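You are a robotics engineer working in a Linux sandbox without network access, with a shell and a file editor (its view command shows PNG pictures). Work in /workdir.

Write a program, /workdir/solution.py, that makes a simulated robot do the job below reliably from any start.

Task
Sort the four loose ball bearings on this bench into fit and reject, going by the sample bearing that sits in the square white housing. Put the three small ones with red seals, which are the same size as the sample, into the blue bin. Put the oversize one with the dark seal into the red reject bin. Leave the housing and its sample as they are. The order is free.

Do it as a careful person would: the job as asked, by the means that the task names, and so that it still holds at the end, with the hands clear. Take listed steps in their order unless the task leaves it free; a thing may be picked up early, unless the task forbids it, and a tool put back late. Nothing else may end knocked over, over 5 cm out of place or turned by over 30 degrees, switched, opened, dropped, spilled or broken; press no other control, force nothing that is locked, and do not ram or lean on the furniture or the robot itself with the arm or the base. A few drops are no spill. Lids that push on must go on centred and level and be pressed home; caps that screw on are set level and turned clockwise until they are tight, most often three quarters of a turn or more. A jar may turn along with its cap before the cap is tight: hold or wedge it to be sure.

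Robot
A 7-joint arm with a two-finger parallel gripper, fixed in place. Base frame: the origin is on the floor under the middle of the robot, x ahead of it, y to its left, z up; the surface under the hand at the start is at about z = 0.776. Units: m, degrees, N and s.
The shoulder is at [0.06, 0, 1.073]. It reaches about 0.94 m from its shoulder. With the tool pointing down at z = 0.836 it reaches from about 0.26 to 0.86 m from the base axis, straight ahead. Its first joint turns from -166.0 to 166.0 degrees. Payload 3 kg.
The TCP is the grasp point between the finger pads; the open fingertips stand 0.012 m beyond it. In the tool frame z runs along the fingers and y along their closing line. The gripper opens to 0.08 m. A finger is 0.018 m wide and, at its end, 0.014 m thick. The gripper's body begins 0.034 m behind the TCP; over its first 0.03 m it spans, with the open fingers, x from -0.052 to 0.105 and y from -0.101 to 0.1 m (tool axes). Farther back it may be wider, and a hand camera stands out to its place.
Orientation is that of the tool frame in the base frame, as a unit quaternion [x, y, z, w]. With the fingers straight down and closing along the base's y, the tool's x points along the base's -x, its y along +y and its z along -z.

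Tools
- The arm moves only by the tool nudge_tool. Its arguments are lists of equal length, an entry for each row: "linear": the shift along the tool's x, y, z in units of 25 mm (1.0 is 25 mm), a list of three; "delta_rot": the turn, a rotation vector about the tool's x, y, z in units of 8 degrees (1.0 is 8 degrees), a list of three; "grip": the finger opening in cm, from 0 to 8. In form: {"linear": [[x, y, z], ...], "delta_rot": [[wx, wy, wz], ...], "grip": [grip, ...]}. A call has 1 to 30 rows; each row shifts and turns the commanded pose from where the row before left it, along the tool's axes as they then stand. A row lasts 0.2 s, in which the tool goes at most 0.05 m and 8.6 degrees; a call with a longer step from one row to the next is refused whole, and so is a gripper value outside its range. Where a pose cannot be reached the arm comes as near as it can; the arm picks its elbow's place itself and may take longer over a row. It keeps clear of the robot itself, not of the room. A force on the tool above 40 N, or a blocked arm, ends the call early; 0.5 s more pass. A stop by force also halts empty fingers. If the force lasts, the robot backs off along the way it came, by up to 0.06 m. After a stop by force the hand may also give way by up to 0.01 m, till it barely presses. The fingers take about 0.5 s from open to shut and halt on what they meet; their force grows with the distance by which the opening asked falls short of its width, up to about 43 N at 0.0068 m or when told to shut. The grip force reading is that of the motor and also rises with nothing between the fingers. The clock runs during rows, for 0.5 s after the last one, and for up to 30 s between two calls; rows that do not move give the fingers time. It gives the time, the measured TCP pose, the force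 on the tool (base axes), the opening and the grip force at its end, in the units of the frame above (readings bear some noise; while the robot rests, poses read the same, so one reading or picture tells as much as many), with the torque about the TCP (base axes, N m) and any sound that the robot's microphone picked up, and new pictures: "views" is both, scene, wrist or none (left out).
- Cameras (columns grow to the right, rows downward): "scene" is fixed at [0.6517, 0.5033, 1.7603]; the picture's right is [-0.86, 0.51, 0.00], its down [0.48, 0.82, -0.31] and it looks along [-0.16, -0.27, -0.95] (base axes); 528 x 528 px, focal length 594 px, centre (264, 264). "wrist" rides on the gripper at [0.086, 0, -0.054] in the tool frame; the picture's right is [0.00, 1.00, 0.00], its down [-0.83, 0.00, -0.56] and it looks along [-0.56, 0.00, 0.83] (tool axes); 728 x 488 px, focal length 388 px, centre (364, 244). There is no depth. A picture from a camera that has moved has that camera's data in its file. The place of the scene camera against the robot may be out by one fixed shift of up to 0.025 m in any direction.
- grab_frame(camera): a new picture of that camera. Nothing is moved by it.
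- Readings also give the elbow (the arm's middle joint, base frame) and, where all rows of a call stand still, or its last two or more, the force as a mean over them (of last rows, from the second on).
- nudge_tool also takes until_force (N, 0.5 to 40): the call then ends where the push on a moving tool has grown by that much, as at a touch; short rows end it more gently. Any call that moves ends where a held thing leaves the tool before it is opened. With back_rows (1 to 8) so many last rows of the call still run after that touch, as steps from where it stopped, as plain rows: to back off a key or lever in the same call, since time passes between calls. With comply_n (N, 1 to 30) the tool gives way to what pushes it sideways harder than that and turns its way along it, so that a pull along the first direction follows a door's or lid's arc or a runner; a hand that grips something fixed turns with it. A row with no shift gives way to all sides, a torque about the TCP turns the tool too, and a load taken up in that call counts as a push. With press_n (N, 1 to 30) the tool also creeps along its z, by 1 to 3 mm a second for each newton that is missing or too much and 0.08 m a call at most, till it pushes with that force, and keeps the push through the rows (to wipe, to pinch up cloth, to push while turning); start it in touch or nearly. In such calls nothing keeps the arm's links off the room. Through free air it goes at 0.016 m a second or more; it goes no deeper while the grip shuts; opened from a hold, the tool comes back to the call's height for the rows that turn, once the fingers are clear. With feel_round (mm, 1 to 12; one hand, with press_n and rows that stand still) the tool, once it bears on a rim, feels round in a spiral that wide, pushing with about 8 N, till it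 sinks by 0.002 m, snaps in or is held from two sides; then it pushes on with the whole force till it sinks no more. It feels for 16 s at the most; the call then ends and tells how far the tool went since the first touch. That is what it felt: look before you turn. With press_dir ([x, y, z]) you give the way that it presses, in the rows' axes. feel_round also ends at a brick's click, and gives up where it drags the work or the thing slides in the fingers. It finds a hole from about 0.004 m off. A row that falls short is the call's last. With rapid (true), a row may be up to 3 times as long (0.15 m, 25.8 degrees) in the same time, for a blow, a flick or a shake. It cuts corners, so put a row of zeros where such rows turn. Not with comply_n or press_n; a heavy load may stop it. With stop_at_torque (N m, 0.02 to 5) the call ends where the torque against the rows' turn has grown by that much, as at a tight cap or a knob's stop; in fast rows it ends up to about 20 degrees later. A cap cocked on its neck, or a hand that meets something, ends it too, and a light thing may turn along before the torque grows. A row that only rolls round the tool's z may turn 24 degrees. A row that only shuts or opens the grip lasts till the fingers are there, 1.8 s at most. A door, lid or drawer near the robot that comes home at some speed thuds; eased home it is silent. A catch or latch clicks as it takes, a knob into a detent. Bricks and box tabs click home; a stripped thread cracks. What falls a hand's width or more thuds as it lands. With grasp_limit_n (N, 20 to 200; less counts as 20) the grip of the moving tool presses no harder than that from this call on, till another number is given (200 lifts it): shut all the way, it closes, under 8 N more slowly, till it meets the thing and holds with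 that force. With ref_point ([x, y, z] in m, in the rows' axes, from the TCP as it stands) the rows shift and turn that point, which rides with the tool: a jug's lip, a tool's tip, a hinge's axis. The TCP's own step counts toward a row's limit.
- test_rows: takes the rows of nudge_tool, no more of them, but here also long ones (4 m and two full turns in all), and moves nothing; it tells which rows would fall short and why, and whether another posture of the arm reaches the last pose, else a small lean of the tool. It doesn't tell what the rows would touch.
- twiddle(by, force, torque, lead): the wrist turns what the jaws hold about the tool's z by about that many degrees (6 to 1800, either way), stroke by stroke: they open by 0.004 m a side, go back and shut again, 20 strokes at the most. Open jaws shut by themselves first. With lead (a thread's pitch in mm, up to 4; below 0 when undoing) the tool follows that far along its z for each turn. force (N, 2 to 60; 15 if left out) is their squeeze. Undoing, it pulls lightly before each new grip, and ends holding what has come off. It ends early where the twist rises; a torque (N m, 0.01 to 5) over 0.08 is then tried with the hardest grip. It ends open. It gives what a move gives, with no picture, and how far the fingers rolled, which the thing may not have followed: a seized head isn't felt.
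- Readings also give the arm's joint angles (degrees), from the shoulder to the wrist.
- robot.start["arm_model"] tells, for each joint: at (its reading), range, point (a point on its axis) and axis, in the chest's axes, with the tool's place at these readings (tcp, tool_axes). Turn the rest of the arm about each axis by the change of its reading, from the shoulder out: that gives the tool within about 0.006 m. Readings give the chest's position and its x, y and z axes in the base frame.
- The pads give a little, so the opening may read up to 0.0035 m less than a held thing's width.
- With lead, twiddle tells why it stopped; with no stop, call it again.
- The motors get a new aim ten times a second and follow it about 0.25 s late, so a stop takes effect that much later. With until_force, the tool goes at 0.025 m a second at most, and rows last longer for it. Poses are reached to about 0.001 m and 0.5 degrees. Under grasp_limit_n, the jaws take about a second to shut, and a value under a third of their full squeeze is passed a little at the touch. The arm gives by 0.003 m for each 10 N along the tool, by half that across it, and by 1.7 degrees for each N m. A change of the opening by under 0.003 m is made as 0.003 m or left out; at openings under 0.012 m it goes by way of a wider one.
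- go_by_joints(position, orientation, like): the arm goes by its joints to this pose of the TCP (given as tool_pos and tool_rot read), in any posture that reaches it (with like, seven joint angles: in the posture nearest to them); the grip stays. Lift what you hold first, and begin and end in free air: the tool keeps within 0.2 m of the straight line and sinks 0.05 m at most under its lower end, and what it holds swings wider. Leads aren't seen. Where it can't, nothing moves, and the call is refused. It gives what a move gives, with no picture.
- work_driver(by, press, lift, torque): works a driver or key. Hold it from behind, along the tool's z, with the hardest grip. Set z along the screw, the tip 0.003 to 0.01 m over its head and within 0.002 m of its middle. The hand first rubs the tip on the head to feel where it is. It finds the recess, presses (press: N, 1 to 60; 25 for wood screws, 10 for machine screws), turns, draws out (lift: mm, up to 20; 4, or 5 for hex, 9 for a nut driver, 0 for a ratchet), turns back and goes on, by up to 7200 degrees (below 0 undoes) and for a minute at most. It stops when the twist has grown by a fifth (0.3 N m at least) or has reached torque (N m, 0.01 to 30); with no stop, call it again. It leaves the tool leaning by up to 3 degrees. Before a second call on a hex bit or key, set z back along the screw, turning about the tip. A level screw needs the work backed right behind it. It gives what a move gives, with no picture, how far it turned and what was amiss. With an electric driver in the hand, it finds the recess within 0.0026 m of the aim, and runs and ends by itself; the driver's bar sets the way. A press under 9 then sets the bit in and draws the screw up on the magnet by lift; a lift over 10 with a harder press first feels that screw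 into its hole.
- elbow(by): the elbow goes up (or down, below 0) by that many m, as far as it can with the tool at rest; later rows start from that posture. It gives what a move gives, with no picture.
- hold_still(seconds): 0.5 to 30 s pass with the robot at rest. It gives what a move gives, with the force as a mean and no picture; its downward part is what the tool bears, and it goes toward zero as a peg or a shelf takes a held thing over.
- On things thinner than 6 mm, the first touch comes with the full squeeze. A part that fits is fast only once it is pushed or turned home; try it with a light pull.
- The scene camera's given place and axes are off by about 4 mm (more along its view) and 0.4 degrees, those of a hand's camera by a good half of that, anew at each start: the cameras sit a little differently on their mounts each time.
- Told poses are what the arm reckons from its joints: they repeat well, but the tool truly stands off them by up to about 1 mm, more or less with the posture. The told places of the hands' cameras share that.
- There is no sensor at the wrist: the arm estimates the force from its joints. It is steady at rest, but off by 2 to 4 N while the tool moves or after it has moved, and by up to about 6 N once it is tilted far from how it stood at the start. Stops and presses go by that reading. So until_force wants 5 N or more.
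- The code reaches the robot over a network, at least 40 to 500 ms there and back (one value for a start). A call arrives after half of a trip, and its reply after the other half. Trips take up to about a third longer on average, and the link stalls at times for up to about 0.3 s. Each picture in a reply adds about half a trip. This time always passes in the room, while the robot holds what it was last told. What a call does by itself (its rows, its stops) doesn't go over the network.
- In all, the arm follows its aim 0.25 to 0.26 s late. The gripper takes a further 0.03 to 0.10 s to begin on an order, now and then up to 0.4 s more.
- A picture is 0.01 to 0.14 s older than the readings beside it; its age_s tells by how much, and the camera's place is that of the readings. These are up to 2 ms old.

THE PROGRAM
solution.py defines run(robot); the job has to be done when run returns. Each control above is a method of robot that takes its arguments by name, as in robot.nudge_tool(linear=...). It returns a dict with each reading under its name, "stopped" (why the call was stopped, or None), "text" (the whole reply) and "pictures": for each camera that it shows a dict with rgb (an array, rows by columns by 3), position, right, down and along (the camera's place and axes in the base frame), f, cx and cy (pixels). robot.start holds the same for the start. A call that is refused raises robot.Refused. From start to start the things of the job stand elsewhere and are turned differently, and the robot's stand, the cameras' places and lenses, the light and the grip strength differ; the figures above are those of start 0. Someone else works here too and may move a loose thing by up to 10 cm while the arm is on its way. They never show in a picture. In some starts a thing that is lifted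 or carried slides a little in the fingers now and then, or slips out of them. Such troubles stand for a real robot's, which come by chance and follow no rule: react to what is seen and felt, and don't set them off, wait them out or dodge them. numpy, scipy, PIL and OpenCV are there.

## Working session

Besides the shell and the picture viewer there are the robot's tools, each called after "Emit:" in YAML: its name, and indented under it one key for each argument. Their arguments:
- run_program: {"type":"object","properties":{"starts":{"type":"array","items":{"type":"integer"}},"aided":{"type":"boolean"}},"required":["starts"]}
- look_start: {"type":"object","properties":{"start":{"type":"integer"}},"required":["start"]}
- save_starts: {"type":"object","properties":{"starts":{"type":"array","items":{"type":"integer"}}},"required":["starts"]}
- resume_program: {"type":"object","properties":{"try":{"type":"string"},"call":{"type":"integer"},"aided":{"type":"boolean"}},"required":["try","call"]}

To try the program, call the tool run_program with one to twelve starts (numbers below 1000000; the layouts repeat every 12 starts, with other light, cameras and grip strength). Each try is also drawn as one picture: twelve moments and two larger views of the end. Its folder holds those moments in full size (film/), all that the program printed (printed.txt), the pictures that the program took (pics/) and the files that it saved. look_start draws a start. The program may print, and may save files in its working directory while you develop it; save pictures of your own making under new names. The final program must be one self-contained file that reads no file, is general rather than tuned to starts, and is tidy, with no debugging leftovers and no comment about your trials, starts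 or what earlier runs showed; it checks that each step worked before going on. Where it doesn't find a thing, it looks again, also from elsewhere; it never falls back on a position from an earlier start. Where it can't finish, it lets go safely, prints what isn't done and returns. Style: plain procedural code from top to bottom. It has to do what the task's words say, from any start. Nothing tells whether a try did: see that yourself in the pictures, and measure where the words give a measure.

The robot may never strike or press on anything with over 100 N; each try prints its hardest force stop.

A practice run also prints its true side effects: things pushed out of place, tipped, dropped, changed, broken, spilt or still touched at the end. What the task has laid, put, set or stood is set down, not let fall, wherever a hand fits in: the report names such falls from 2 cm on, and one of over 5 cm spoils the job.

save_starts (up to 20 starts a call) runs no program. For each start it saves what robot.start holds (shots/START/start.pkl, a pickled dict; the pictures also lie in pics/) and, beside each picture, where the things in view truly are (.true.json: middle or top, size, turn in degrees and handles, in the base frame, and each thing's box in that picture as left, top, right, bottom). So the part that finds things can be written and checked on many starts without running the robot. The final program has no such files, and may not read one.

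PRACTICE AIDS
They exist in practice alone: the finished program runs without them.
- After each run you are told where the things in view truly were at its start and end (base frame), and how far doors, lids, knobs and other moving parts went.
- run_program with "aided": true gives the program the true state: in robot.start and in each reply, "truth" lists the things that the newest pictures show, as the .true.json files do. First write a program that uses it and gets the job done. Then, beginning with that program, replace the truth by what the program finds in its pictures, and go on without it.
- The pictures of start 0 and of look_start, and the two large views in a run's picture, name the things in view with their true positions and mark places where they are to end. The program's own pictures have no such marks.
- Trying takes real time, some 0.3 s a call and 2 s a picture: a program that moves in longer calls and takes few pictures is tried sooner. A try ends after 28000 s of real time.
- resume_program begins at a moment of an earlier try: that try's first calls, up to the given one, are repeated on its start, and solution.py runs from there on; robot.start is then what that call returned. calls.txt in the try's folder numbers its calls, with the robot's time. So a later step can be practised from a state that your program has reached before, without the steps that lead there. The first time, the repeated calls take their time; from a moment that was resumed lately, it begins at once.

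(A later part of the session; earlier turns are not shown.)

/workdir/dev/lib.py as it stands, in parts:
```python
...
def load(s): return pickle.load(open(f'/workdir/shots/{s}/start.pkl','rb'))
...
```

```bash
cd /workdir/dev; cp final.py ../solution.py; cd ../runs; for s in 6 11 1; do echo == $s; grep -v "^survey\|^  width 0.04\|^  at \|^  close" 015_start$s/log.txt | sed 's/stopped in row//; s/the force on the tool changed by as much as was asked; th/guard/; s/; the commanded pose is now t//' | tr -s ' ' | cut -c1-100 | head -34; done
```

```text
== 6
pick small [ 0.428 0.529 0.791 30. 0. 0. ] cost 2 total 6 3 [ 62. 1. -17. 88. 0. 105. 0.]
FAKE bin shift (-0.04, 0.045, 0)
 place [ 0.361 0.364 0.801 50. 6. -10. ] cost 6 fall 8 3
 bin [ 40.1 -45.2 -0.1] [0.98 0. ]
 place [ 0.349 0.338 0.8 60. 0. 10. ] cost 4 fall 7 3
 bin [-1.7 2.5 1.4] [0.95 0. ]
 lowered [-0.5 -0.4 -0.2 0. -0.2 0.1] 0.046
pick small [ 0.53 0.495 0.793 10. -15. 0. ] cost 5 total 11 3 [ 59. 1. -14. 89. 0. 105. -0.]
 place [ 0.399 0.301 0.804 20. -6. -10. ] cost 5 fall 8 3
 bin None [0.97 0. ]
 PUT BACK
pick small [ 0.432 0.699 0.792 130. -5. 0. ] cost 4 total 11 3 [ 60. 2. -16. 88. 1. 106. -0.]
 place [ 0.391 0.373 0.802 190. 0. -10. ] cost 6 fall 7 3
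 bin [-2.1 2.7 -1.8] [1. 0.]
 lowered [-0.3 0.4 -0.6 -0.1 0.1 -0.2] 0.0458
pick large [ 0.552 0.64 0.792 0. -10. 0. ] cost 4 total 14 3 [ 27. 1. 19. 88. -0. 106. 1.]
 width 0.0209
FAKE bin shift (0.03, -0.05, 8)
 place [ 0.571 0.112 0.812 -10. -18. 0. ] cost 12 fall 17 4
 bin [-29.4 48.6 -8.5] [1. 0.]
 place [ 0.542 0.162 0.809 -10. -12. 0. ] cost 6 fall 14 3
 bin [-6. 3.2 -0.6] [1. 0.]
 lowered [ 0.7 -0.5 -0.7 0.3 -0.5 0.1] 0.0209
pick small [ 0.529 0.495 0.792 -30. -10. 0. ] cost 5 total 11 3 [ 34. 1. 11. 88. 0. 105. 0.]
 place [ 0.398 0.3 0.802 20. -6. -10. ] cost 6 fall 7 3
 bin [ 2.9 -2.5 -1.9] [0.99 0. ]
 lowered [-0. 0.2 0.2 0.1 0.2 -0. ] 0.0462
== 11
pick small [0.712 0.05 0.791 0. 0. 0. ] cost 2 total 8 3 [ 0. 8. 1. 80. 0. 107. 2.]
FAKE bin shift (-0.04, 0.045, 0)
 STOP t23.3 4: the held thing left the tool [0.7103, 0.0499, 0.8668] [0.5, 0.5, -2.0]
pick small [0.711 0.052 0.791 0. 0. 0. ] cost 2 total 8 3 [ 0. 8. 1. 80. 0. 107. 1.]
 place [ 0.505 0.095 0.8 -50. 0. 10. ] cost 5 fall 6 3
 bin None [0.98 0. ]
 PUT BACK
pick small [ 0.775 0.19 0.791 40. 0. 0. ] cost 2 total 9 3 [ 1. 7. 1. 81. 0. 107. 1.]
 STOP t84.6 4: the held thing left the tool [0.7757, 0.1909, 0.8822] [-0.4, -0.1, -1.6]
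pick small [ 0.777 0.189 0.791 20. 0. 0. ] cost 2 total 10 3 [ 0. 6. 0. 82. 1. 106. 1.]
FAKE bin shift (0.03, -0.05, 8)
 place [ 0.532 0.048 0.801 -40. 0. 10. ] cost 6 fall 6 3
 bin [-28.2 49.7 -7.2] [1. 0.]
 place [ 0.506 0.095 0.801 -50. 0. 10. ] cost 4 fall 6 3
 bin [-1.1 2.2 -1.2] [1. 0.]
 STOP t126.3 4: guard [0.5056, 0.0961, 0.7975] [-1.1, 0.6, -1.5]
== 1
pick small [ 0.383 -0.482 0.792 -90. -5. 0. ] cost 3 total 12 3 [-25. -8. -27. 98. -5. 104. -6.]
FAKE bin shift (-0.04, 0.045, 0)
 PUT BACK
pick small [ 0.488 -0.413 0.791 -40. 0. 0. ] cost 2 total 12 3 [-24. -8. -28. 98. -6. 104. -6.]
 place [ 0.284 -0.296 0.802 -10. 6. -10. ] cost 9 fall 8 4
 bin None [0.98 0. ]
 PUT BACK
pick large [ 0.565 -0.561 0.793 -120. -15. 0. ] cost 10 total 46 5 [-26. -8. -26. 98. -5. 104. -6.]
 width 0.0213
FAKE bin shift (-0.05, 0.03, 0)
 place [ 0.004 -0.547 0.812 -120. -18. 0. ] cost 18 fall 15 4
 bin [ 33.3 -36.8 39.4] [0.49 0.01]
 place [ 0.034 -0.571 0.824 -130. -24. 10. ] cost 42 fall 32 3
 bin [ 17.6 7. -38.9] [0.69 0. ]
 place [ 0.057 -0.58 0.821 -120. -36. 0. ] cost 32 fall 26 3
 bin [-0.4 -1.8 1.2] [0.99 0. ]
 STOP t139.9 4: guard [0.0567, -0.5792, 0.8231] [-1.2, -0.1, -1.7]
```

```bash
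cd /workdir; cmp solution.py dev/final.py && echo same; grep -n -i "debug\|dbg\|pickle\|open(\|truth\|trial\|start [0-9]" solution.py; sed -n 1,48p solution.py; md5sum solution.py
```

```text
same
"""Sort four ball bearings: the three small ones into the blue bin, the oversize one into the red bin.

Each round looks the bench over with the wrist camera, plans a grasp and a way to the bin that keep clear
of the tapping arms overhead, measures the bearing from close by, takes it and sets it down on the bin's floor.
A bearing that was moved or has slipped shows up in the next round's look.

Lengths are metres and angles degrees, in the base frame unless said otherwise.
A pose is (x, y, z, yaw, pitch, roll): fingers straight down and closing along y at zero angles,
pitch about the closing line, roll about the tool's x.
"""
import contextlib
import itertools

import cv2
import numpy as np
from scipy.optimize import minimize
from scipy.spatial.transform import Rotation

# ---------------------------------------------------------------- shapes of the things

TABLE = 0.776
BIN_FLOOR = TABLE + 0.003

# radii: of the bore, the seal's inner and outer edge, and the outside.  steel: the mix of log colours that is
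# higher on the rings than on the seal.  offset: from the middle to the grasp point (the large one is taken by
# its wall).  open, width, release: finger openings to go round it, holding it and letting it go.
BEARINGS = {
    "small": {"radii": (0.010, 0.0133, 0.0196, 0.0235), "height": 0.014, "bin": "blue", "count": 3,
              "steel": (-0.6, 1, 0), "offset": 0.0, "open": 0.066, "width": 0.0455, "release": 0.054},
    "large": {"radii": (0.0175, 0.0222, 0.0313, 0.036), "height": 0.017, "bin": "red", "count": 1,
              "steel": (2.5, 1, -2.5), "offset": 0.0258, "open": 0.036, "width": 0.0195, "release": 0.027},
}
# Half sizes of the wall; the lip stands 3 mm outside it and its inner face lies 3 mm inside.
BINS = {
    "blue": {"half": (0.096, 0.076), "rim": TABLE + 0.068, "channel": 2},
    "red": {"half": (0.066, 0.051), "rim": TABLE + 0.060, "channel": 0},
}
RING_CONTRAST = 0.2   # least contrast of a seal against its rings
HOUSING_HALF, HOUSING_TOP, SAMPLE_TOP = 0.04, TABLE + 0.024, TABLE + 0.036

# The bench in its own frame: origin in the middle of the top, y along the T-slots, x away from the robot.
BENCH_HALF = (0.28, 0.45)
SLOTS = (-0.14, 0.0, 0.14)
FOOT_RADIUS = 0.075
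TAPPING_ARMS = (((-0.21, -0.36), 44.0), ((-0.21, 0.36), 31.0))   # column and heading of the beam


# ---------------------------------------------------------------- geometry and pictures
0aea284cd88df5453000028d5da88c68  solution.py
```

Emit:
run_program:
  starts: [1200,2401,3602,4803,6004,7205,8406,9607,10808,12009,13210,14411]

```text
start 1200: the program ran to its end; ended at 246 s after 93 calls; force stops 0; side effects: none; picture: runs/016_start1200/film.png
truly, at the start (base frame, m): small ball bearing middle [0.692, 0.186, 0.783], turned -5.0 degrees; parts bin middle [0.407, 0.274, 0.81], turned -89.0 degrees; large ball bearing middle [0.779, 0.362, 0.784], turned -32.0 degrees; reject bin middle [0.494, 0.055, 0.806], turned -17.0 degrees; small ball bearing middle [0.718, 0.457, 0.783], turned 158.0 degrees; small ball bearing middle [0.685, 0.386, 0.783], turned -173.0 degrees; second bench rear tapping arm power switch middle [0.514, 0.549, 1.19], turned to 0.0 degrees (shut 0.0, open 90.0)
truly, at the end (base frame, m): small ball bearing middle [0.392, 0.301, 0.786], turned 68.0 degrees; parts bin middle [0.407, 0.274, 0.81], turned -89.0 degrees; large ball bearing middle [0.495, 0.064, 0.787], turned -18.0 degrees; reject bin middle [0.494, 0.055, 0.806], turned -17.0 degrees; small ball bearing middle [0.447, 0.245, 0.786], turned 162.0 degrees; small ball bearing middle [0.369, 0.242, 0.786], turned 179.0 degrees; second bench front tapping arm elbow middle [0.823, 0.156, 1.24], turned to -0.0 degrees (shut -77.0, open 223.0); second bench front tapping arm housing middle [0.609, -0.042, 1.095], turned to 0.0 degrees (shut -110.0, open 110.0); second bench front tapping arm gas spring rod middle [0.872, 0.066, 1.285], turned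 to -0.0 degrees (shut -80.0, open 80.0); second bench front tapping arm power switch middle [0.498, -0.15, 1.19], turned to 0.0 degrees (shut 0.0, open 90.0)
truly, parts that move: second bench rear tapping arm power switch turns from 0 (shut) to 90 (open) degrees: 0 at the start, 0 to 0 on the way, 0 at the end; second bench front tapping arm elbow turns from -77 (shut) to 223 (open) degrees: -0 at the start, -0 to -0 on the way, -0 at the end; second bench front tapping arm housing turns from -110 (shut) to 110 (open) degrees: 0 at the start, 0 to 0 on the way, 0 at the end; second bench front tapping arm gas spring rod turns from -80 (shut) to 80 (open) degrees: -0 at the start, -0 to -0 on the way, -0 at the end; second bench front tapping arm power switch turns from 0 (shut) to 90 (open) degrees: 0 at the start, 0 to 0 on the way, 0 at the end; second bench rear tapping arm housing turns from -110 (shut) to 110 (open) degrees: 0 at the start, 0 to 0 on the way, 0 at the end; first housing bearing slides from 0 (shut) to 12 (open) mm: 0 at the start, 0 to 0 on the way, 0 at the end
Done: 3 of 3 small in the blue bin.
Done: 1 of 1 large in the red bin.

start 2401: the program ran to its end; ended at 254 s after 64 calls; force stops 0; side effects: none; picture: runs/016_start2401/film.png
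truly, at the start (base frame, m): small ball bearing middle [0.382, -0.482, 0.783], turned -160.0 degrees; parts bin middle [0.296, -0.262, 0.81], turned 28.0 degrees; large ball bearing middle [0.585, -0.574, 0.784], turned -32.0 degrees; reject bin middle [0.067, -0.583, 0.806], turned 27.0 degrees; small ball bearing middle [0.702, -0.425, 0.783], turned 178.0 degrees; small ball bearing middle [0.486, -0.413, 0.783], turned -58.0 degrees; second bench front tapping arm housing middle [0.189, -0.602, 1.095], turned to 0.0 degrees (shut -110.0, open 110.0); second bench front tapping arm elbow middle [0.48, -0.613, 1.24], turned to -0.0 degrees (shut -77.0, open 223.0); second bench front tapping arm power switch middle [0.034, -0.6, 1.19], turned to 0.0 degrees (shut 0.0, open 90.0); shop rag middle [0.391, -0.636, 0.788], its own corners [[0.464, -0.612, 0.793], [0.434, -0.702, 0.777], [0.338, -0.624, 0.777], [0.35, -0.568, 0.777]], 36% lying open; first housing bearing middle [0.481, -0.226, 0.805], slid to 0.0 (shut 0.0, open 0.012); bearing housing middle [0.481, -0.226, 0.788], turned -45.0 degrees; second bench front tapping arm gas spring rod middle [0.451, -0.712, 1.285], turned to -0.0 degrees (shut -80.0, open 80.0); second bench rear tapping arm power switch middle [0.539, -0.116, 1.19], turned to 0.0 degrees (shut 0.0, open 90.0)
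truly, at the end (base frame, m): small ball bearing middle [0.251, -0.242, 0.786], turned 163.0 degrees; parts bin middle [0.296, -0.262, 0.81], turned 28.0 degrees; large ball bearing middle [0.052, -0.572, 0.787], turned -18.0 degrees; reject bin middle [0.059, -0.586, 0.806], turned 29.0 degrees; small ball bearing middle [0.303, -0.229, 0.786], turned -75.0 degrees; small ball bearing middle [0.293, -0.294, 0.786], turned -19.0 degrees; second bench front tapping arm elbow middle [0.48, -0.613, 1.24], turned to -0.0 degrees (shut -77.0, open 223.0); second bench front tapping arm housing middle [0.189, -0.602, 1.095], turned to 0.0 degrees (shut -110.0, open 110.0); second bench rear tapping arm power switch middle [0.539, -0.116, 1.19], turned to 0.0 degrees (shut 0.0, open 90.0); second bench front tapping arm gas spring rod middle [0.451, -0.712, 1.285], turned to -0.0 degrees (shut -80.0, open 80.0); second bench front tapping arm power switch middle [0.034, -0.6, 1.19], turned to 0.0 degrees (shut 0.0, open 90.0)
truly, parts that move: second bench front tapping arm housing turns from -110 (shut) to 110 (open) degrees: 0 at the start, 0 to 0 on the way, 0 at the end; second bench front tapping arm elbow turns from -77 (shut) to 223 (open) degrees: -0 at the start, -0 to -0 on the way, -0 at the end; second bench front tapping arm power switch turns from 0 (shut) to 90 (open) degrees: 0 at the start, 0 to 0 on the way, 0 at the end; first housing bearing slides from 0 (shut) to 12 (open) mm: 0 at the start, 0 to 0 on the way, 0 at the end; second bench front tapping arm gas spring rod turns from -80 (shut) to 80 (open) degrees: -0 at the start, -0 to -0 on the way, -0 at the end; second bench rear tapping arm power switch turns from 0 (shut) to 90 (open) degrees: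 0 at the start, 0 to 0 on the way, 0 at the end; second bench front tapping arm gas spring slides from -120 (shut) to 120 (open) mm: -0 at the start, -0 to -0 on the way, -0 at the end; second bench rear tapping arm housing turns from -110 (shut) to 110 (open) degrees: 0 at the start, 0 to 0 on the way, 0 at the end
Done: 3 of 3 small in the blue bin.
Done: 1 of 1 large in the red bin.

start 3602: the program ran to its end; ended at 183 s after 73 calls; force stops 0; side effects: none; picture: runs/016_start3602/film.png
truly, at the start (base frame, m): small ball bearing middle [0.528, 0.551, 0.783], turned 84.0 degrees; parts bin middle [0.292, 0.353, 0.81], turned -153.0 degrees; large ball bearing middle [0.591, 0.66, 0.784], turned -88.0 degrees; reject bin middle [0.568, 0.233, 0.806], turned 167.0 degrees; small ball bearing middle [0.507, 0.771, 0.783], turned -158.0 degrees; small ball bearing middle [0.476, 0.62, 0.783], turned 174.0 degrees; second bench rear tapping arm power switch middle [0.152, 0.645, 1.19], turned to 0.0 degrees (shut 0.0, open 90.0); first housing bearing middle [0.262, 0.587, 0.805], slid to 0.0 (shut 0.0, open 0.012); bearing housing middle [0.262, 0.587, 0.788], turned 45.0 degrees; second bench rear tapping arm housing middle [0.189, 0.796, 1.095], turned to 0.0 degrees (shut -110.0, open 110.0); second bench front tapping arm housing middle [0.638, 0.295, 1.095], turned to 0.0 degrees (shut -110.0, open 110.0)
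truly, at the end (base frame, m): small ball bearing middle [0.304, 0.327, 0.786], turned 85.0 degrees; parts bin middle [0.292, 0.353, 0.81], turned -153.0 degrees; large ball bearing middle [0.56, 0.214, 0.787], turned -120.0 degrees; reject bin middle [0.568, 0.233, 0.806], turned 167.0 degrees; small ball bearing middle [0.297, 0.398, 0.786], turned 162.0 degrees; small ball bearing middle [0.247, 0.373, 0.786], turned -175.0 degrees; second bench front tapping arm elbow middle [0.648, 0.586, 1.24], turned to -0.0 degrees (shut -77.0, open 223.0); second bench front tapping arm housing middle [0.638, 0.295, 1.095], turned to 0.0 degrees (shut -110.0, open 110.0); second bench rear tapping arm power switch middle [0.152, 0.645, 1.19], turned to 0.0 degrees (shut 0.0, open 90.0); second bench front tapping arm gas spring rod middle [0.747, 0.557, 1.285], turned to -0.0 degrees (shut -80.0, open 80.0); second bench front tapping arm power switch middle [0.635, 0.14, 1.19], turned to 0.0 degrees (shut 0.0, open 90.0)
truly, parts that move: second bench rear tapping arm power switch turns from 0 (shut) to 90 (open) degrees: 0 at the start, 0 to 0 on the way, 0 at the end; first housing bearing slides from 0 (shut) to 12 (open) mm: 0 at the start, 0 to 0 on the way, 0 at the end; second bench rear tapping arm housing turns from -110 (shut) to 110 (open) degrees: 0 at the start, 0 to 0 on the way, 0 at the end; second bench front tapping arm housing turns from -110 (shut) to 110 (open) degrees: 0 at the start, 0 to 0 on the way, 0 at the end; second bench front tapping arm elbow turns from -77 (shut) to 223 (open) degrees: -0 at the start, -0 to -0 on the way, -0 at the end; second bench front tapping arm gas spring rod turns from -80 (shut) to 80 (open) degrees: -0 at the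 start, -0 to -0 on the way, -0 at the end; second bench front tapping arm power switch turns from 0 (shut) to 90 (open) degrees: 0 at the start, 0 to 0 on the way, 0 at the end; second bench right drawer slides from 0 (shut) to 380 (open) mm: 0 at the start, 0 to 0 on the way, 0 at the end
Done: 3 of 3 small in the blue bin.
Done: 1 of 1 large in the red bin.

start 4803: the program ran to its end; ended at 241 s after 90 calls; force stops 0; side effects: none; picture: runs/016_start4803/film.png
truly, at the start (base frame, m): small ball bearing middle [0.328, 0.62, 0.783], turned -34.0 degrees; parts bin middle [0.111, 0.436, 0.81], turned -18.0 degrees; large ball bearing middle [0.376, 0.715, 0.784], turned 2.0 degrees; reject bin middle [0.278, 0.223, 0.806], turned 135.0 degrees; small ball bearing middle [0.331, 0.833, 0.783], turned -14.0 degrees; small ball bearing middle [0.275, 0.68, 0.783], turned 166.0 degrees; second bench rear tapping arm power switch middle [-0.025, 0.681, 1.19], turned to 0.0 degrees (shut 0.0, open 90.0); first housing bearing middle [0.085, 0.622, 0.805], slid to 0.0 (shut 0.0, open 0.012); bearing housing middle [0.085, 0.622, 0.788], turned 45.0 degrees; second bench rear tapping arm housing middle [0.012, 0.831, 1.095], turned to 0.0 degrees (shut -110.0, open 110.0)
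truly, at the end (base frame, m): small ball bearing middle [0.105, 0.464, 0.786], turned -38.0 degrees; parts bin middle [0.111, 0.436, 0.81], turned -18.0 degrees; large ball bearing middle [0.266, 0.207, 0.787], turned 101.0 degrees; reject bin middle [0.278, 0.223, 0.806], turned 135.0 degrees; small ball bearing middle [0.161, 0.456, 0.786], turned -95.0 degrees; small ball bearing middle [0.126, 0.387, 0.786], turned 136.0 degrees; second bench front tapping arm elbow middle [0.472, 0.622, 1.24], turned to -0.0 degrees (shut -77.0, open 223.0); second bench front tapping arm housing middle [0.461, 0.33, 1.095], turned to 0.0 degrees (shut -110.0, open 110.0); second bench rear tapping arm power switch middle [-0.025, 0.681, 1.19], turned to 0.0 degrees (shut 0.0, open 90.0); second bench front tapping arm gas spring rod middle [0.57, 0.592, 1.285], turned to -0.0 degrees (shut -80.0, open 80.0); second bench front tapping arm power switch middle [0.458, 0.175, 1.19], turned to 0.0 degrees (shut 0.0, open 90.0)
truly, parts that move: second bench rear tapping arm power switch turns from 0 (shut) to 90 (open) degrees: 0 at the start, 0 to 0 on the way, 0 at the end; first housing bearing slides from 0 (shut) to 12 (open) mm: 0 at the start, 0 to 0 on the way, 0 at the end; second bench rear tapping arm housing turns from -110 (shut) to 110 (open) degrees: 0 at the start, 0 to 0 on the way, 0 at the end; second bench front tapping arm elbow turns from -77 (shut) to 223 (open) degrees: -0 at the start, -0 to -0 on the way, -0 at the end; second bench front tapping arm housing turns from -110 (shut) to 110 (open) degrees: 0 at the start, 0 to 0 on the way, 0 at the end; second bench front tapping arm gas spring rod turns from -80 (shut) to 80 (open) degrees: -0 at the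 start, -0 to -0 on the way, -0 at the end; second bench front tapping arm power switch turns from 0 (shut) to 90 (open) degrees: 0 at the start, 0 to 0 on the way, 0 at the end; second bench right drawer slides from 0 (shut) to 380 (open) mm: 0 at the start, 0 to 0 on the way, 0 at the end
Done: 3 of 3 small in the blue bin.
Done: 1 of 1 large in the red bin.

start 6004: the program ran to its end; ended at 179 s after 75 calls; force stops 0; side effects: none; picture: runs/016_start6004/film.png
truly, at the start (base frame, m): small ball bearing middle [0.471, 0.493, 0.783], turned 176.0 degrees; parts bin middle [0.328, 0.293, 0.81], turned 129.0 degrees; large ball bearing middle [0.521, 0.587, 0.784], turned -177.0 degrees; reject bin middle [0.574, 0.194, 0.806], turned -154.0 degrees; small ball bearing middle [0.437, 0.703, 0.783], turned -26.0 degrees; small ball bearing middle [0.402, 0.629, 0.783], turned 24.0 degrees; second bench front tapping arm housing middle [0.602, 0.259, 1.095], turned to 0.0 degrees (shut -110.0, open 110.0); second bench front tapping arm power switch middle [0.6, 0.104, 1.19], turned to 0.0 degrees (shut 0.0, open 90.0); second bench front tapping arm elbow middle [0.613, 0.551, 1.24], turned to -0.0 degrees (shut -77.0, open 223.0)
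truly, at the end (base frame, m): small ball bearing middle [0.308, 0.273, 0.786], turned 117.0 degrees; parts bin middle [0.328, 0.293, 0.81], turned 129.0 degrees; large ball bearing middle [0.584, 0.183, 0.787], turned 162.0 degrees; reject bin middle [0.574, 0.194, 0.806], turned -154.0 degrees; small ball bearing middle [0.384, 0.284, 0.786], turned 54.0 degrees; small ball bearing middle [0.341, 0.34, 0.786], turned -22.0 degrees; second bench front tapping arm elbow middle [0.613, 0.551, 1.24], turned to -0.0 degrees (shut -77.0, open 223.0); second bench front tapping arm housing middle [0.602, 0.259, 1.095], turned to 0.0 degrees (shut -110.0, open 110.0); second bench rear tapping arm power switch middle [0.116, 0.61, 1.19], turned to 0.0 degrees (shut 0.0, open 90.0); second bench front tapping arm gas spring rod middle [0.712, 0.522, 1.285], turned to -0.0 degrees (shut -80.0, open 80.0); second bench front tapping arm power switch middle [0.6, 0.104, 1.19], turned to 0.0 degrees (shut 0.0, open 90.0)
truly, parts that move: second bench front tapping arm housing turns from -110 (shut) to 110 (open) degrees: 0 at the start, 0 to 0 on the way, 0 at the end; second bench front tapping arm power switch turns from 0 (shut) to 90 (open) degrees: 0 at the start, 0 to 0 on the way, 0 at the end; second bench front tapping arm elbow turns from -77 (shut) to 223 (open) degrees: -0 at the start, -0 to -0 on the way, -0 at the end; second bench rear tapping arm power switch turns from 0 (shut) to 90 (open) degrees: 0 at the start, 0 to 0 on the way, 0 at the end; second bench front tapping arm gas spring rod turns from -80 (shut) to 80 (open) degrees: -0 at the start, -0 to -0 on the way, -0 at the end; second bench rear tapping arm housing turns from -110 (shut) to 110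 (open) degrees: 0 at the start, 0 to 0 on the way, 0 at the end; first housing bearing slides from 0 (shut) to 12 (open) mm: 0 at the start, 0 to 0 on the way, 0 at the end
Done: 3 of 3 small in the blue bin.
Done: 1 of 1 large in the red bin.

start 7205: the program ran to its end; ended at 219 s after 80 calls; force stops 0; side effects: none; picture: runs/016_start7205/film.png
truly, at the start (base frame, m): small ball bearing middle [0.499, 0.479, 0.783], turned 70.0 degrees; parts bin middle [0.313, 0.334, 0.81], turned -158.0 degrees; large ball bearing middle [0.578, 0.619, 0.784], turned -140.0 degrees; reject bin middle [0.453, 0.124, 0.806], turned 4.0 degrees; small ball bearing middle [0.407, 0.689, 0.783], turned 163.0 degrees; small ball bearing middle [0.441, 0.537, 0.783], turned 60.0 degrees; second bench front tapping arm housing middle [0.602, 0.259, 1.095], turned to 0.0 degrees (shut -110.0, open 110.0); shop rag middle [0.636, 0.461, 0.788], its own corners [[0.612, 0.534, 0.793], [0.702, 0.505, 0.777], [0.624, 0.408, 0.777], [0.568, 0.421, 0.777]], 36% lying open; second bench front tapping arm elbow middle [0.613, 0.551, 1.24], turned to -0.0 degrees (shut -77.0, open 223.0); second bench front tapping arm gas spring rod middle [0.712, 0.522, 1.285], turned to -0.0 degrees (shut -80.0, open 80.0)
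truly, at the end (base frame, m): small ball bearing middle [0.316, 0.289, 0.786], turned 68.0 degrees; parts bin middle [0.313, 0.334, 0.81], turned -158.0 degrees; large ball bearing middle [0.46, 0.136, 0.787], turned -140.0 degrees; reject bin middle [0.453, 0.124, 0.806], turned 4.0 degrees; small ball bearing middle [0.365, 0.325, 0.786], turned 143.0 degrees; small ball bearing middle [0.286, 0.361, 0.786], turned 59.0 degrees; second bench front tapping arm elbow middle [0.613, 0.551, 1.24], turned to -0.0 degrees (shut -77.0, open 223.0); second bench front tapping arm housing middle [0.602, 0.259, 1.095], turned to 0.0 degrees (shut -110.0, open 110.0); second bench rear tapping arm power switch middle [0.116, 0.61, 1.19], turned to 0.0 degrees (shut 0.0, open 90.0); second bench front tapping arm gas spring rod middle [0.712, 0.522, 1.285], turned to -0.0 degrees (shut -80.0, open 80.0); second bench front tapping arm power switch middle [0.6, 0.104, 1.19], turned to 0.0 degrees (shut 0.0, open 90.0)
truly, parts that move: second bench front tapping arm housing turns from -110 (shut) to 110 (open) degrees: 0 at the start, 0 to 0 on the way, 0 at the end; second bench front tapping arm elbow turns from -77 (shut) to 223 (open) degrees: -0 at the start, -0 to -0 on the way, -0 at the end; second bench front tapping arm gas spring rod turns from -80 (shut) to 80 (open) degrees: -0 at the start, -0 to -0 on the way, -0 at the end; second bench rear tapping arm power switch turns from 0 (shut) to 90 (open) degrees: 0 at the start, 0 to 0 on the way, 0 at the end; second bench rear tapping arm housing turns from -110 (shut) to 110 (open) degrees: 0 at the start, 0 to 0 on the way, 0 at the end; first housing bearing slides from 0 (shut) to 12 (open) mm: 0 at the start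, 0 to 0 on the way, 0 at the end; second bench right drawer slides from 0 (shut) to 380 (open) mm: 0 at the start, 0 to 0 on the way, 0 at the end; second bench right door latch turns from 0 (shut) to 90 (open) degrees: 0 at the start, 0 to 0 on the way, 0 at the end
Done: 3 of 3 small in the blue bin.
Done: 1 of 1 large in the red bin.

start 8406: the program ran to its end; ended at 148 s after 61 calls; force stops 0; side effects: none; picture: runs/016_start8406/film.png
truly, at the start (base frame, m): small ball bearing middle [0.528, 0.494, 0.783], turned 65.0 degrees; parts bin middle [0.385, 0.338, 0.81], turned -141.0 degrees; large ball bearing middle [0.552, 0.614, 0.784], turned 86.0 degrees; reject bin middle [0.544, 0.153, 0.806], turned 147.0 degrees; small ball bearing middle [0.431, 0.699, 0.783], turned 78.0 degrees; small ball bearing middle [0.428, 0.528, 0.783], turned -51.0 degrees; second bench front tapping arm power switch middle [0.635, 0.069, 1.19], turned to 0.0 degrees (shut 0.0, open 90.0); second bench front tapping arm housing middle [0.637, 0.224, 1.095], turned to 0.0 degrees (shut -110.0, open 110.0)
truly, at the end (base frame, m): small ball bearing middle [0.411, 0.326, 0.786], turned 84.0 degrees; parts bin middle [0.385, 0.338, 0.81], turned -141.0 degrees; large ball bearing middle [0.535, 0.139, 0.787], turned 54.0 degrees; reject bin middle [0.544, 0.153, 0.806], turned 147.0 degrees; small ball bearing middle [0.376, 0.281, 0.786], turned 69.0 degrees; small ball bearing middle [0.355, 0.349, 0.786], turned -53.0 degrees; second bench front tapping arm elbow middle [0.648, 0.516, 1.24], turned to -0.0 degrees (shut -77.0, open 223.0); second bench front tapping arm housing middle [0.637, 0.224, 1.095], turned to 0.0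 degrees (shut -110.0, open 110.0); second bench rear tapping arm power switch middle [0.152, 0.575, 1.19], turned to 0.0 degrees (shut 0.0, open 90.0)
truly, parts that move: second bench front tapping arm power switch turns from 0 (shut) to 90 (open) degrees: 0 at the start, 0 to 0 on the way, 0 at the end; second bench front tapping arm housing turns from -110 (shut) to 110 (open) degrees: 0 at the start, 0 to 0 on the way, 0 at the end; second bench front tapping arm elbow turns from -77 (shut) to 223 (open) degrees: -0 at the start, -0 to -0 on the way, -0 at the end; second bench rear tapping arm power switch turns from 0 (shut) to 90 (open) degrees: 0 at the start, 0 to 0 on the way, 0 at the end; first housing bearing slides from 0 (shut) to 12 (open) mm: 0 at the start, 0 to 0 on the way, 0 at the end; second bench rear tapping arm housing turns from -110 (shut) to 110 (open) degrees: 0 at the start, 0 to 0 on the way, 0 at the end
Done: 3 of 3 small in the blue bin.
Done: 1 of 1 large in the red bin.

start 9607: the program ran to its end; ended at 191 s after 79 calls; force stops 0; side effects: none; picture: runs/016_start9607/film.png
truly, at the start (base frame, m): small ball bearing middle [0.484, 0.462, 0.783], turned -117.0 degrees; parts bin middle [0.315, 0.302, 0.81], turned 160.0 degrees; large ball bearing middle [0.507, 0.647, 0.784], turned 110.0 degrees; reject bin middle [0.473, 0.114, 0.806], turned -126.0 degrees; small ball bearing middle [0.346, 0.691, 0.783], turned 105.0 degrees; small ball bearing middle [0.404, 0.575, 0.783], turned -2.0 degrees; second bench front tapping arm power switch middle [0.6, 0.104, 1.19], turned to 0.0 degrees (shut 0.0, open 90.0); second bench front tapping arm housing middle [0.602, 0.259, 1.095],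 turned to 0.0 degrees (shut -110.0, open 110.0)
truly, at the end (base frame, m): small ball bearing middle [0.298, 0.347, 0.786], turned -117.0 degrees; parts bin middle [0.315, 0.302, 0.81], turned 160.0 degrees; large ball bearing middle [0.477, 0.107, 0.787], turned 125.0 degrees; reject bin middle [0.473, 0.114, 0.806], turned -126.0 degrees; small ball bearing middle [0.349, 0.317, 0.786], turned 98.0 degrees; small ball bearing middle [0.297, 0.266, 0.786], turned -41.0 degrees; second bench front tapping arm elbow middle [0.613, 0.551, 1.24], turned to -0.0 degrees (shut -77.0, open 223.0); second bench front tapping arm housing middle [0.602, 0.259, 1.095], turned to 0.0 degrees (shut -110.0, open 110.0); second bench rear tapping arm power switch middle [0.116, 0.61, 1.19], turned to 0.0 degrees (shut 0.0, open 90.0); second bench front tapping arm power switch middle [0.6, 0.104, 1.19], turned to 0.0 degrees (shut 0.0, open 90.0)
truly, parts that move: second bench front tapping arm power switch turns from 0 (shut) to 90 (open) degrees: 0 at the start, 0 to 0 on the way, 0 at the end; second bench front tapping arm housing turns from -110 (shut) to 110 (open) degrees: 0 at the start, 0 to 0 on the way, 0 at the end; second bench front tapping arm elbow turns from -77 (shut) to 223 (open) degrees: -0 at the start, -0 to -0 on the way, -0 at the end; second bench rear tapping arm power switch turns from 0 (shut) to 90 (open) degrees: 0 at the start, 0 to 0 on the way, 0 at the end; first housing bearing slides from 0 (shut) to 12 (open) mm: 0 at the start, 0 to 0 on the way, 0 at the end; second bench rear tapping arm housing turns from -110 (shut) to 110 (open) degrees: 0 at the start, 0 to 0 on the way, 0 at the end
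Done: 3 of 3 small in the blue bin.
Done: 1 of 1 large in the red bin.

start 10808: the program ran to its end; ended at 150 s after 61 calls; force stops 0; side effects: none; picture: runs/016_start10808/film.png
truly, at the start (base frame, m): small ball bearing middle [0.483, 0.44, 0.783], turned -37.0 degrees; parts bin middle [0.263, 0.353, 0.81], turned 101.0 degrees; large ball bearing middle [0.546, 0.652, 0.784], turned 77.0 degrees; reject bin middle [0.414, 0.152, 0.806], turned -160.0 degrees; small ball bearing middle [0.334, 0.69, 0.783], turned -49.0 degrees; small ball bearing middle [0.393, 0.595, 0.783], turned -95.0 degrees; second bench front tapping arm housing middle [0.602, 0.259, 1.095], turned to 0.0 degrees (shut -110.0, open 110.0); second bench front tapping arm elbow middle [0.613, 0.551, 1.24], turned to -0.0 degrees (shut -77.0, open 223.0); second bench rear tapping arm power switch middle [0.116, 0.61, 1.19], turned to 0.0 degrees (shut 0.0, open 90.0); second bench front tapping arm power switch middle [0.6, 0.104, 1.19], turned to 0.0 degrees (shut 0.0, open 90.0); second bench front tapping arm gas spring rod middle [0.712, 0.522, 1.285], turned to -0.0 degrees (shut -80.0, open 80.0); first housing bearing middle [0.226, 0.551, 0.805], slid to 0.0 (shut 0.0, open 0.012); bearing housing middle [0.226, 0.551, 0.788], turned 45.0 degrees; second bench rear tapping arm housing middle [0.154, 0.761, 1.095], turned to 0.0 degrees (shut -110.0, open 110.0)
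truly, at the end (base frame, m): small ball bearing middle [0.238, 0.349, 0.786], turned 36.0 degrees; parts bin middle [0.263, 0.354, 0.81], turned 101.0 degrees; large ball bearing middle [0.408, 0.159, 0.787], turned 155.0 degrees; reject bin middle [0.414, 0.152, 0.806], turned -160.0 degrees; small ball bearing middle [0.296, 0.391, 0.786], turned -69.0 degrees; small ball bearing middle [0.304, 0.33, 0.786], turned -77.0 degrees; second bench front tapping arm elbow middle [0.613, 0.551, 1.24], turned to -0.0 degrees (shut -77.0, open 223.0); second bench front tapping arm housing middle [0.602, 0.259, 1.095], turned to 0.0 degrees (shut -110.0, open 110.0); second bench rear tapping arm power switch middle [0.116, 0.61, 1.19], turned to 0.0 degrees (shut 0.0, open 90.0); second bench front tapping arm gas spring rod middle [0.712, 0.522, 1.285], turned to -0.0 degrees (shut -80.0, open 80.0); second bench front tapping arm power switch middle [0.6, 0.104, 1.19], turned to 0.0 degrees (shut 0.0, open 90.0)
truly, parts that move: second bench front tapping arm housing turns from -110 (shut) to 110 (open) degrees: 0 at the start, 0 to 0 on the way, 0 at the end; second bench front tapping arm elbow turns from -77 (shut) to 223 (open) degrees: -0 at the start, -0 to -0 on the way, -0 at the end; second bench rear tapping arm power switch turns from 0 (shut) to 90 (open) degrees: 0 at the start, 0 to 0 on the way, 0 at the end; second bench front tapping arm power switch turns from 0 (shut) to 90 (open) degrees: 0 at the start, 0 to 0 on the way, 0 at the end; second bench front tapping arm gas spring rod turns from -80 (shut) to 80 (open) degrees: -0 at the start, -0 to -0 on the way, -0 at the end; first housing bearing slides from 0 (shut) to 12 (open) mm: 0 at the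 start, 0 to 0 on the way, 0 at the end; second bench rear tapping arm housing turns from -110 (shut) to 110 (open) degrees: 0 at the start, 0 to 0 on the way, 0 at the end
Done: 3 of 3 small in the blue bin.
Done: 1 of 1 large in the red bin.

start 12009: the program ran to its end; ended at 174 s after 62 calls; force stops 0; side effects: none; picture: runs/016_start12009/film.png
truly, at the start (base frame, m): small ball bearing middle [0.634, -0.005, 0.783], turned 32.0 degrees; parts bin middle [0.413, -0.009, 0.81], turned -93.0 degrees; large ball bearing middle [0.82, 0.07, 0.784], turned 120.0 degrees; reject bin middle [0.467, -0.202, 0.806], turned 52.0 degrees; small ball bearing middle [0.772, 0.261, 0.783], turned 117.0 degrees; small ball bearing middle [0.697, 0.183, 0.783], turned 171.0 degrees; second bench front tapping arm power switch middle [0.498, -0.35, 1.19], turned to 0.0 degrees (shut 0.0, open 90.0); second bench front tapping arm housing middle [0.609, -0.242, 1.095], turned to 0.0 degrees (shut -110.0, open 110.0)
truly, at the end (base frame, m): small ball bearing middle [0.386, -0.008, 0.786], turned -30.0 degrees; parts bin middle [0.413, -0.009, 0.81], turned -93.0 degrees; large ball bearing middle [0.457, -0.199, 0.787], turned 64.0 degrees; reject bin middle [0.467, -0.202, 0.806], turned 52.0 degrees; small ball bearing middle [0.451, 0.019, 0.786], turned 97.0 degrees; small ball bearing middle [0.447, -0.042, 0.786], turned 158.0 degrees; second bench front tapping arm housing middle [0.609, -0.242, 1.095], turned to 0.0 degrees (shut -110.0, open 110.0); second bench front tapping arm power switch middle [0.498, -0.35, 1.19], turned to 0.0 degrees (shut 0.0, open 90.0)
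truly, parts that move: second bench front tapping arm power switch turns from 0 (shut) to 90 (open) degrees: 0 at the start, 0 to 0 on the way, 0 at the end; second bench front tapping arm housing turns from -110 (shut) to 110 (open) degrees: 0 at the start, 0 to 0 on the way, 0 at the end; second bench front tapping arm elbow turns from -77 (shut) to 223 (open) degrees: -0 at the start, -0 to -0 on the way, -0 at the end; second bench rear tapping arm housing turns from -110 (shut) to 110 (open) degrees: 0 at the start, 0 to 0 on the way, 0 at the end; first housing bearing slides from 0 (shut) to 12 (open) mm: 0 at the start, 0 to 0 on the way, 0 at the end
Done: 3 of 3 small in the blue bin.
Done: 1 of 1 large in the red bin.

start 13210: the program ran to its end; ended at 201 s after 80 calls; force stops 0; side effects: none; picture: runs/016_start13210/film.png
truly, at the start (base frame, m): small ball bearing middle [0.52, 0.407, 0.783], turned 150.0 degrees; parts bin middle [0.306, 0.269, 0.81], turned -124.0 degrees; large ball bearing middle [0.571, 0.543, 0.784], turned 79.0 degrees; reject bin middle [0.569, 0.15, 0.806], turned 136.0 degrees; small ball bearing middle [0.553, 0.684, 0.783], turned -3.0 degrees; small ball bearing middle [0.448, 0.52, 0.783], turned -86.0 degrees; second bench rear tapping arm power switch middle [0.152, 0.575, 1.19], turned to 0.0 degrees (shut 0.0, open 90.0); second bench rear tapping arm housing middle [0.189, 0.725, 1.095], turned to 0.0 degrees (shut -110.0, open 110.0); first housing bearing middle [0.262, 0.516, 0.805], slid to 0.0 (shut 0.0, open 0.012); bearing housing middle [0.262, 0.516, 0.788], turned 45.0 degrees
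truly, at the end (base frame, m): small ball bearing middle [0.318, 0.243, 0.786], turned 153.0 degrees; parts bin middle [0.306, 0.269, 0.81], turned -124.0 degrees; large ball bearing middle [0.578, 0.157, 0.787], turned 75.0 degrees; reject bin middle [0.568, 0.15, 0.806], turned 136.0 degrees; small ball bearing middle [0.362, 0.281, 0.786], turned 41.0 degrees; small ball bearing middle [0.302, 0.308, 0.786], turned -87.0 degrees; second bench front tapping arm elbow middle [0.648, 0.516, 1.24], turned to -0.0 degrees (shut -77.0, open 223.0); second bench front tapping arm housing middle [0.637, 0.224, 1.095], turned to 0.0 degrees (shut -110.0, open 110.0); second bench rear tapping arm power switch middle [0.152, 0.575, 1.19], turned to 0.0 degrees (shut 0.0, open 90.0); second bench front tapping arm gas spring rod middle [0.747, 0.486, 1.285], turned to -0.0 degrees (shut -80.0, open 80.0); second bench front tapping arm power switch middle [0.635, 0.069, 1.19], turned to 0.0 degrees (shut 0.0, open 90.0)
truly, parts that move: second bench rear tapping arm power switch turns from 0 (shut) to 90 (open) degrees: 0 at the start, 0 to 0 on the way, 0 at the end; second bench rear tapping arm housing turns from -110 (shut) to 110 (open) degrees: 0 at the start, 0 to 0 on the way, 0 at the end; first housing bearing slides from 0 (shut) to 12 (open) mm: 0 at the start, 0 to 0 on the way, 0 at the end; second bench front tapping arm elbow turns from -77 (shut) to 223 (open) degrees: -0 at the start, -0 to -0 on the way, -0 at the end; second bench front tapping arm housing turns from -110 (shut) to 110 (open) degrees: 0 at the start, 0 to 0 on the way, 0 at the end; second bench front tapping arm gas spring rod turns from -80 (shut) to 80 (open) degrees: -0 at the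 start, -0 to -0 on the way, -0 at the end; second bench front tapping arm power switch turns from 0 (shut) to 90 (open) degrees: 0 at the start, 0 to 0 on the way, 0 at the end
Done: 3 of 3 small in the blue bin.
Done: 1 of 1 large in the red bin.

start 14411: the program ran to its end; ended at 166 s after 62 calls; force stops 0; side effects: none; picture: runs/016_start14411/film.png
truly, at the start (base frame, m): small ball bearing middle [0.711, 0.05, 0.783], turned -32.0 degrees; parts bin middle [0.485, 0.075, 0.81], turned 106.0 degrees; large ball bearing middle [0.801, 0.074, 0.784], turned 91.0 degrees; reject bin middle [0.627, -0.198, 0.806], turned 177.0 degrees; small ball bearing middle [0.86, 0.23, 0.783], turned -52.0 degrees; small ball bearing middle [0.775, 0.19, 0.783], turned 44.0 degrees; second bench front tapping arm housing middle [0.659, -0.242, 1.095], turned to 0.0 degrees (shut -110.0, open 110.0); second bench front tapping arm power switch middle [0.548, -0.35, 1.19], turned to 0.0 degrees (shut 0.0, open 90.0); first housing bearing middle [0.6, 0.23, 0.805], slid to 0.0 (shut 0.0, open 0.012); second bench rear tapping arm power switch middle [0.564, 0.349, 1.19], turned to 0.0 degrees (shut 0.0, open 90.0); bearing housing middle [0.6, 0.23, 0.788], turned 0.0 degrees
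truly, at the end (base frame, m): small ball bearing middle [0.461, 0.068, 0.786], turned -82.0 degrees; parts bin middle [0.485, 0.075, 0.81], turned 106.0 degrees; large ball bearing middle [0.619, -0.21, 0.787], turned 76.0 degrees; reject bin middle [0.627, -0.198, 0.806], turned 177.0 degrees; small ball bearing middle [0.533, 0.043, 0.786], turned 4.0 degrees; small ball bearing middle [0.519, 0.101, 0.786], turned -29.0 degrees; second bench front tapping arm elbow middle [0.873, -0.044, 1.24], turned to -0.0 degrees (shut -77.0, open 223.0); second bench front tapping arm housing middle [0.659, -0.242, 1.095], turned to 0.0 degrees (shut -110.0, open 110.0); second bench rear tapping arm power switch middle [0.564, 0.349, 1.19], turned to 0.0 degrees (shut 0.0, open 90.0); second bench front tapping arm gas spring rod middle [0.922, -0.134, 1.285], turned to -0.0 degrees (shut -80.0, open 80.0); second bench front tapping arm power switch middle [0.548, -0.35, 1.19], turned to 0.0 degrees (shut 0.0, open 90.0)
truly, parts that move: second bench front tapping arm housing turns from -110 (shut) to 110 (open) degrees: 0 at the start, 0 to 0 on the way, 0 at the end; second bench front tapping arm power switch turns from 0 (shut) to 90 (open) degrees: 0 at the start, 0 to 0 on the way, 0 at the end; first housing bearing slides from 0 (shut) to 12 (open) mm: 0 at the start, 0 to 0 on the way, 0 at the end; second bench rear tapping arm power switch turns from 0 (shut) to 90 (open) degrees: 0 at the start, 0 to 0 on the way, 0 at the end; second bench front tapping arm elbow turns from -77 (shut) to 223 (open) degrees: -0 at the start, -0 to -0 on the way, -0 at the end; second bench front tapping arm gas spring rod turns from -80 (shut) to 80 (open) degrees: -0 at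 the start, -0 to -0 on the way, -0 at the end; second bench rear tapping arm housing turns from -110 (shut) to 110 (open) degrees: 0 at the start, 0 to 0 on the way, 0 at the end
Done: 3 of 3 small in the blue bin.
Done: 1 of 1 large in the red bin.
```

```bash
cd /workdir/runs; ls 016_start1200; head -5 016_start1200/calls.txt; cat 016_start1200/pics/$(ls 016_start1200/pics | grep 'wrist.json' | sed -n 4p) | head -c 500; echo; for d in 016_start*; do echo $d $(python3 - $d <<'E'
import sys,glob,json
z=[json.load(open(f))['position'][2] for f in sorted(glob.glob(sys.argv[1]+'/pics/*wrist.json'))][1:]
print(''.join('S' if v>1.2 else 'c' if v<1.0 else 'L' for v in z))
E
); done
```

```text
calls.txt
film
film.png
pics
printed.txt
solution.py
1 1.9 s nudge_tool
2 4.6 s nudge_tool
3 4.8 s grab_frame
4 6.0 s nudge_tool
5 6.2 s grab_frame
{"position": [0.6108, 0.2331, 0.9121], "right": [0.5002, 0.8659, 0.0045], "down": [0.5661, -0.331, 0.7549], "along": [0.6552, -0.3751, -0.6558], "f": 388.1, "cx": 364.0, "cy": 244.0, "age_s": 0.046}
016_start10808 SSccSccSccSccS
016_start1200 SScScSccScScSccSccSccS
016_start12009 SSccSccSccSccS
016_start13210 SSccScSccSccScSccS
016_start14411 SSccSccSccSccS
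016_start2401 SSccSccSccSccS
016_start3602 SScSccSccSccSccS
016_start4803 SScSccSccScScSccSccS
016_start6004 SScSccSccSccSccccS
016_start7205 SSccSccSccScScSccS
016_start8406 SSccSccSccSccS
016_start9607 SSccSccScScSccSccS
```

View /workdir/runs/016_start2401/film.png

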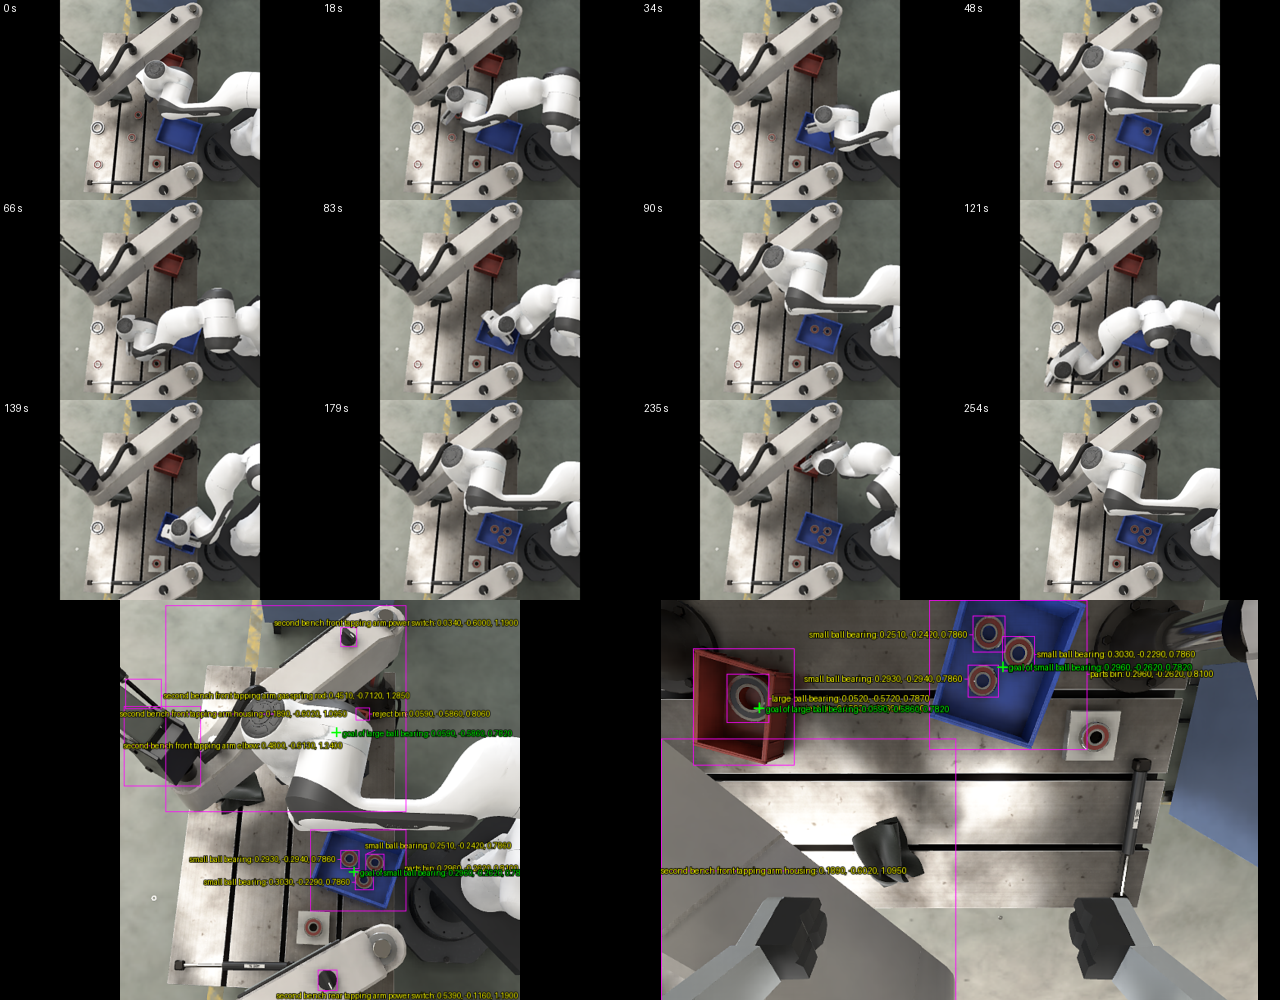

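```bash
cd /workdir && md5sum solution.py dev/final.py && python3 -m py_compile solution.py && wc -l solution.py && grep -nE "open\(|pickle|truth|DEBUG|imwrite|\.save\(" solution.py; ls -d runs/016_* | wc -l; ls runs | tail -3; for d in runs/016_*; do echo "== $d"; tail -n 3 $d/printed.txt; done
```

```text
0aea284cd88df5453000028d5da88c68  solution.py
0aea284cd88df5453000028d5da88c68  dev/final.py
1109 solution.py
12
016_start7205
016_start8406
016_start9607
== runs/016_start10808
Done: 3 of 3 small in the blue bin.
Done: 1 of 1 large in the red bin.
== runs/016_start1200
Done: 3 of 3 small in the blue bin.
Done: 1 of 1 large in the red bin.
== runs/016_start12009
Done: 3 of 3 small in the blue bin.
Done: 1 of 1 large in the red bin.
== runs/016_start13210
Done: 3 of 3 small in the blue bin.
Done: 1 of 1 large in the red bin.
== runs/016_start14411
Done: 3 of 3 small in the blue bin.
Done: 1 of 1 large in the red bin.
== runs/016_start2401
Done: 3 of 3 small in the blue bin.
Done: 1 of 1 large in the red bin.
== runs/016_start3602
Done: 3 of 3 small in the blue bin.
Done: 1 of 1 large in the red bin.
== runs/016_start4803
Done: 3 of 3 small in the blue bin.
Done: 1 of 1 large in the red bin.
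== runs/016_start6004
Done: 3 of 3 small in the blue bin.
Done: 1 of 1 large in the red bin.
== runs/016_start7205
Done: 3 of 3 small in the blue bin.
Done: 1 of 1 large in the red bin.
== runs/016_start8406
Done: 3 of 3 small in the blue bin.
Done: 1 of 1 large in the red bin.
== runs/016_start9607
Done: 3 of 3 small in the blue bin.
Done: 1 of 1 large in the red bin.
```

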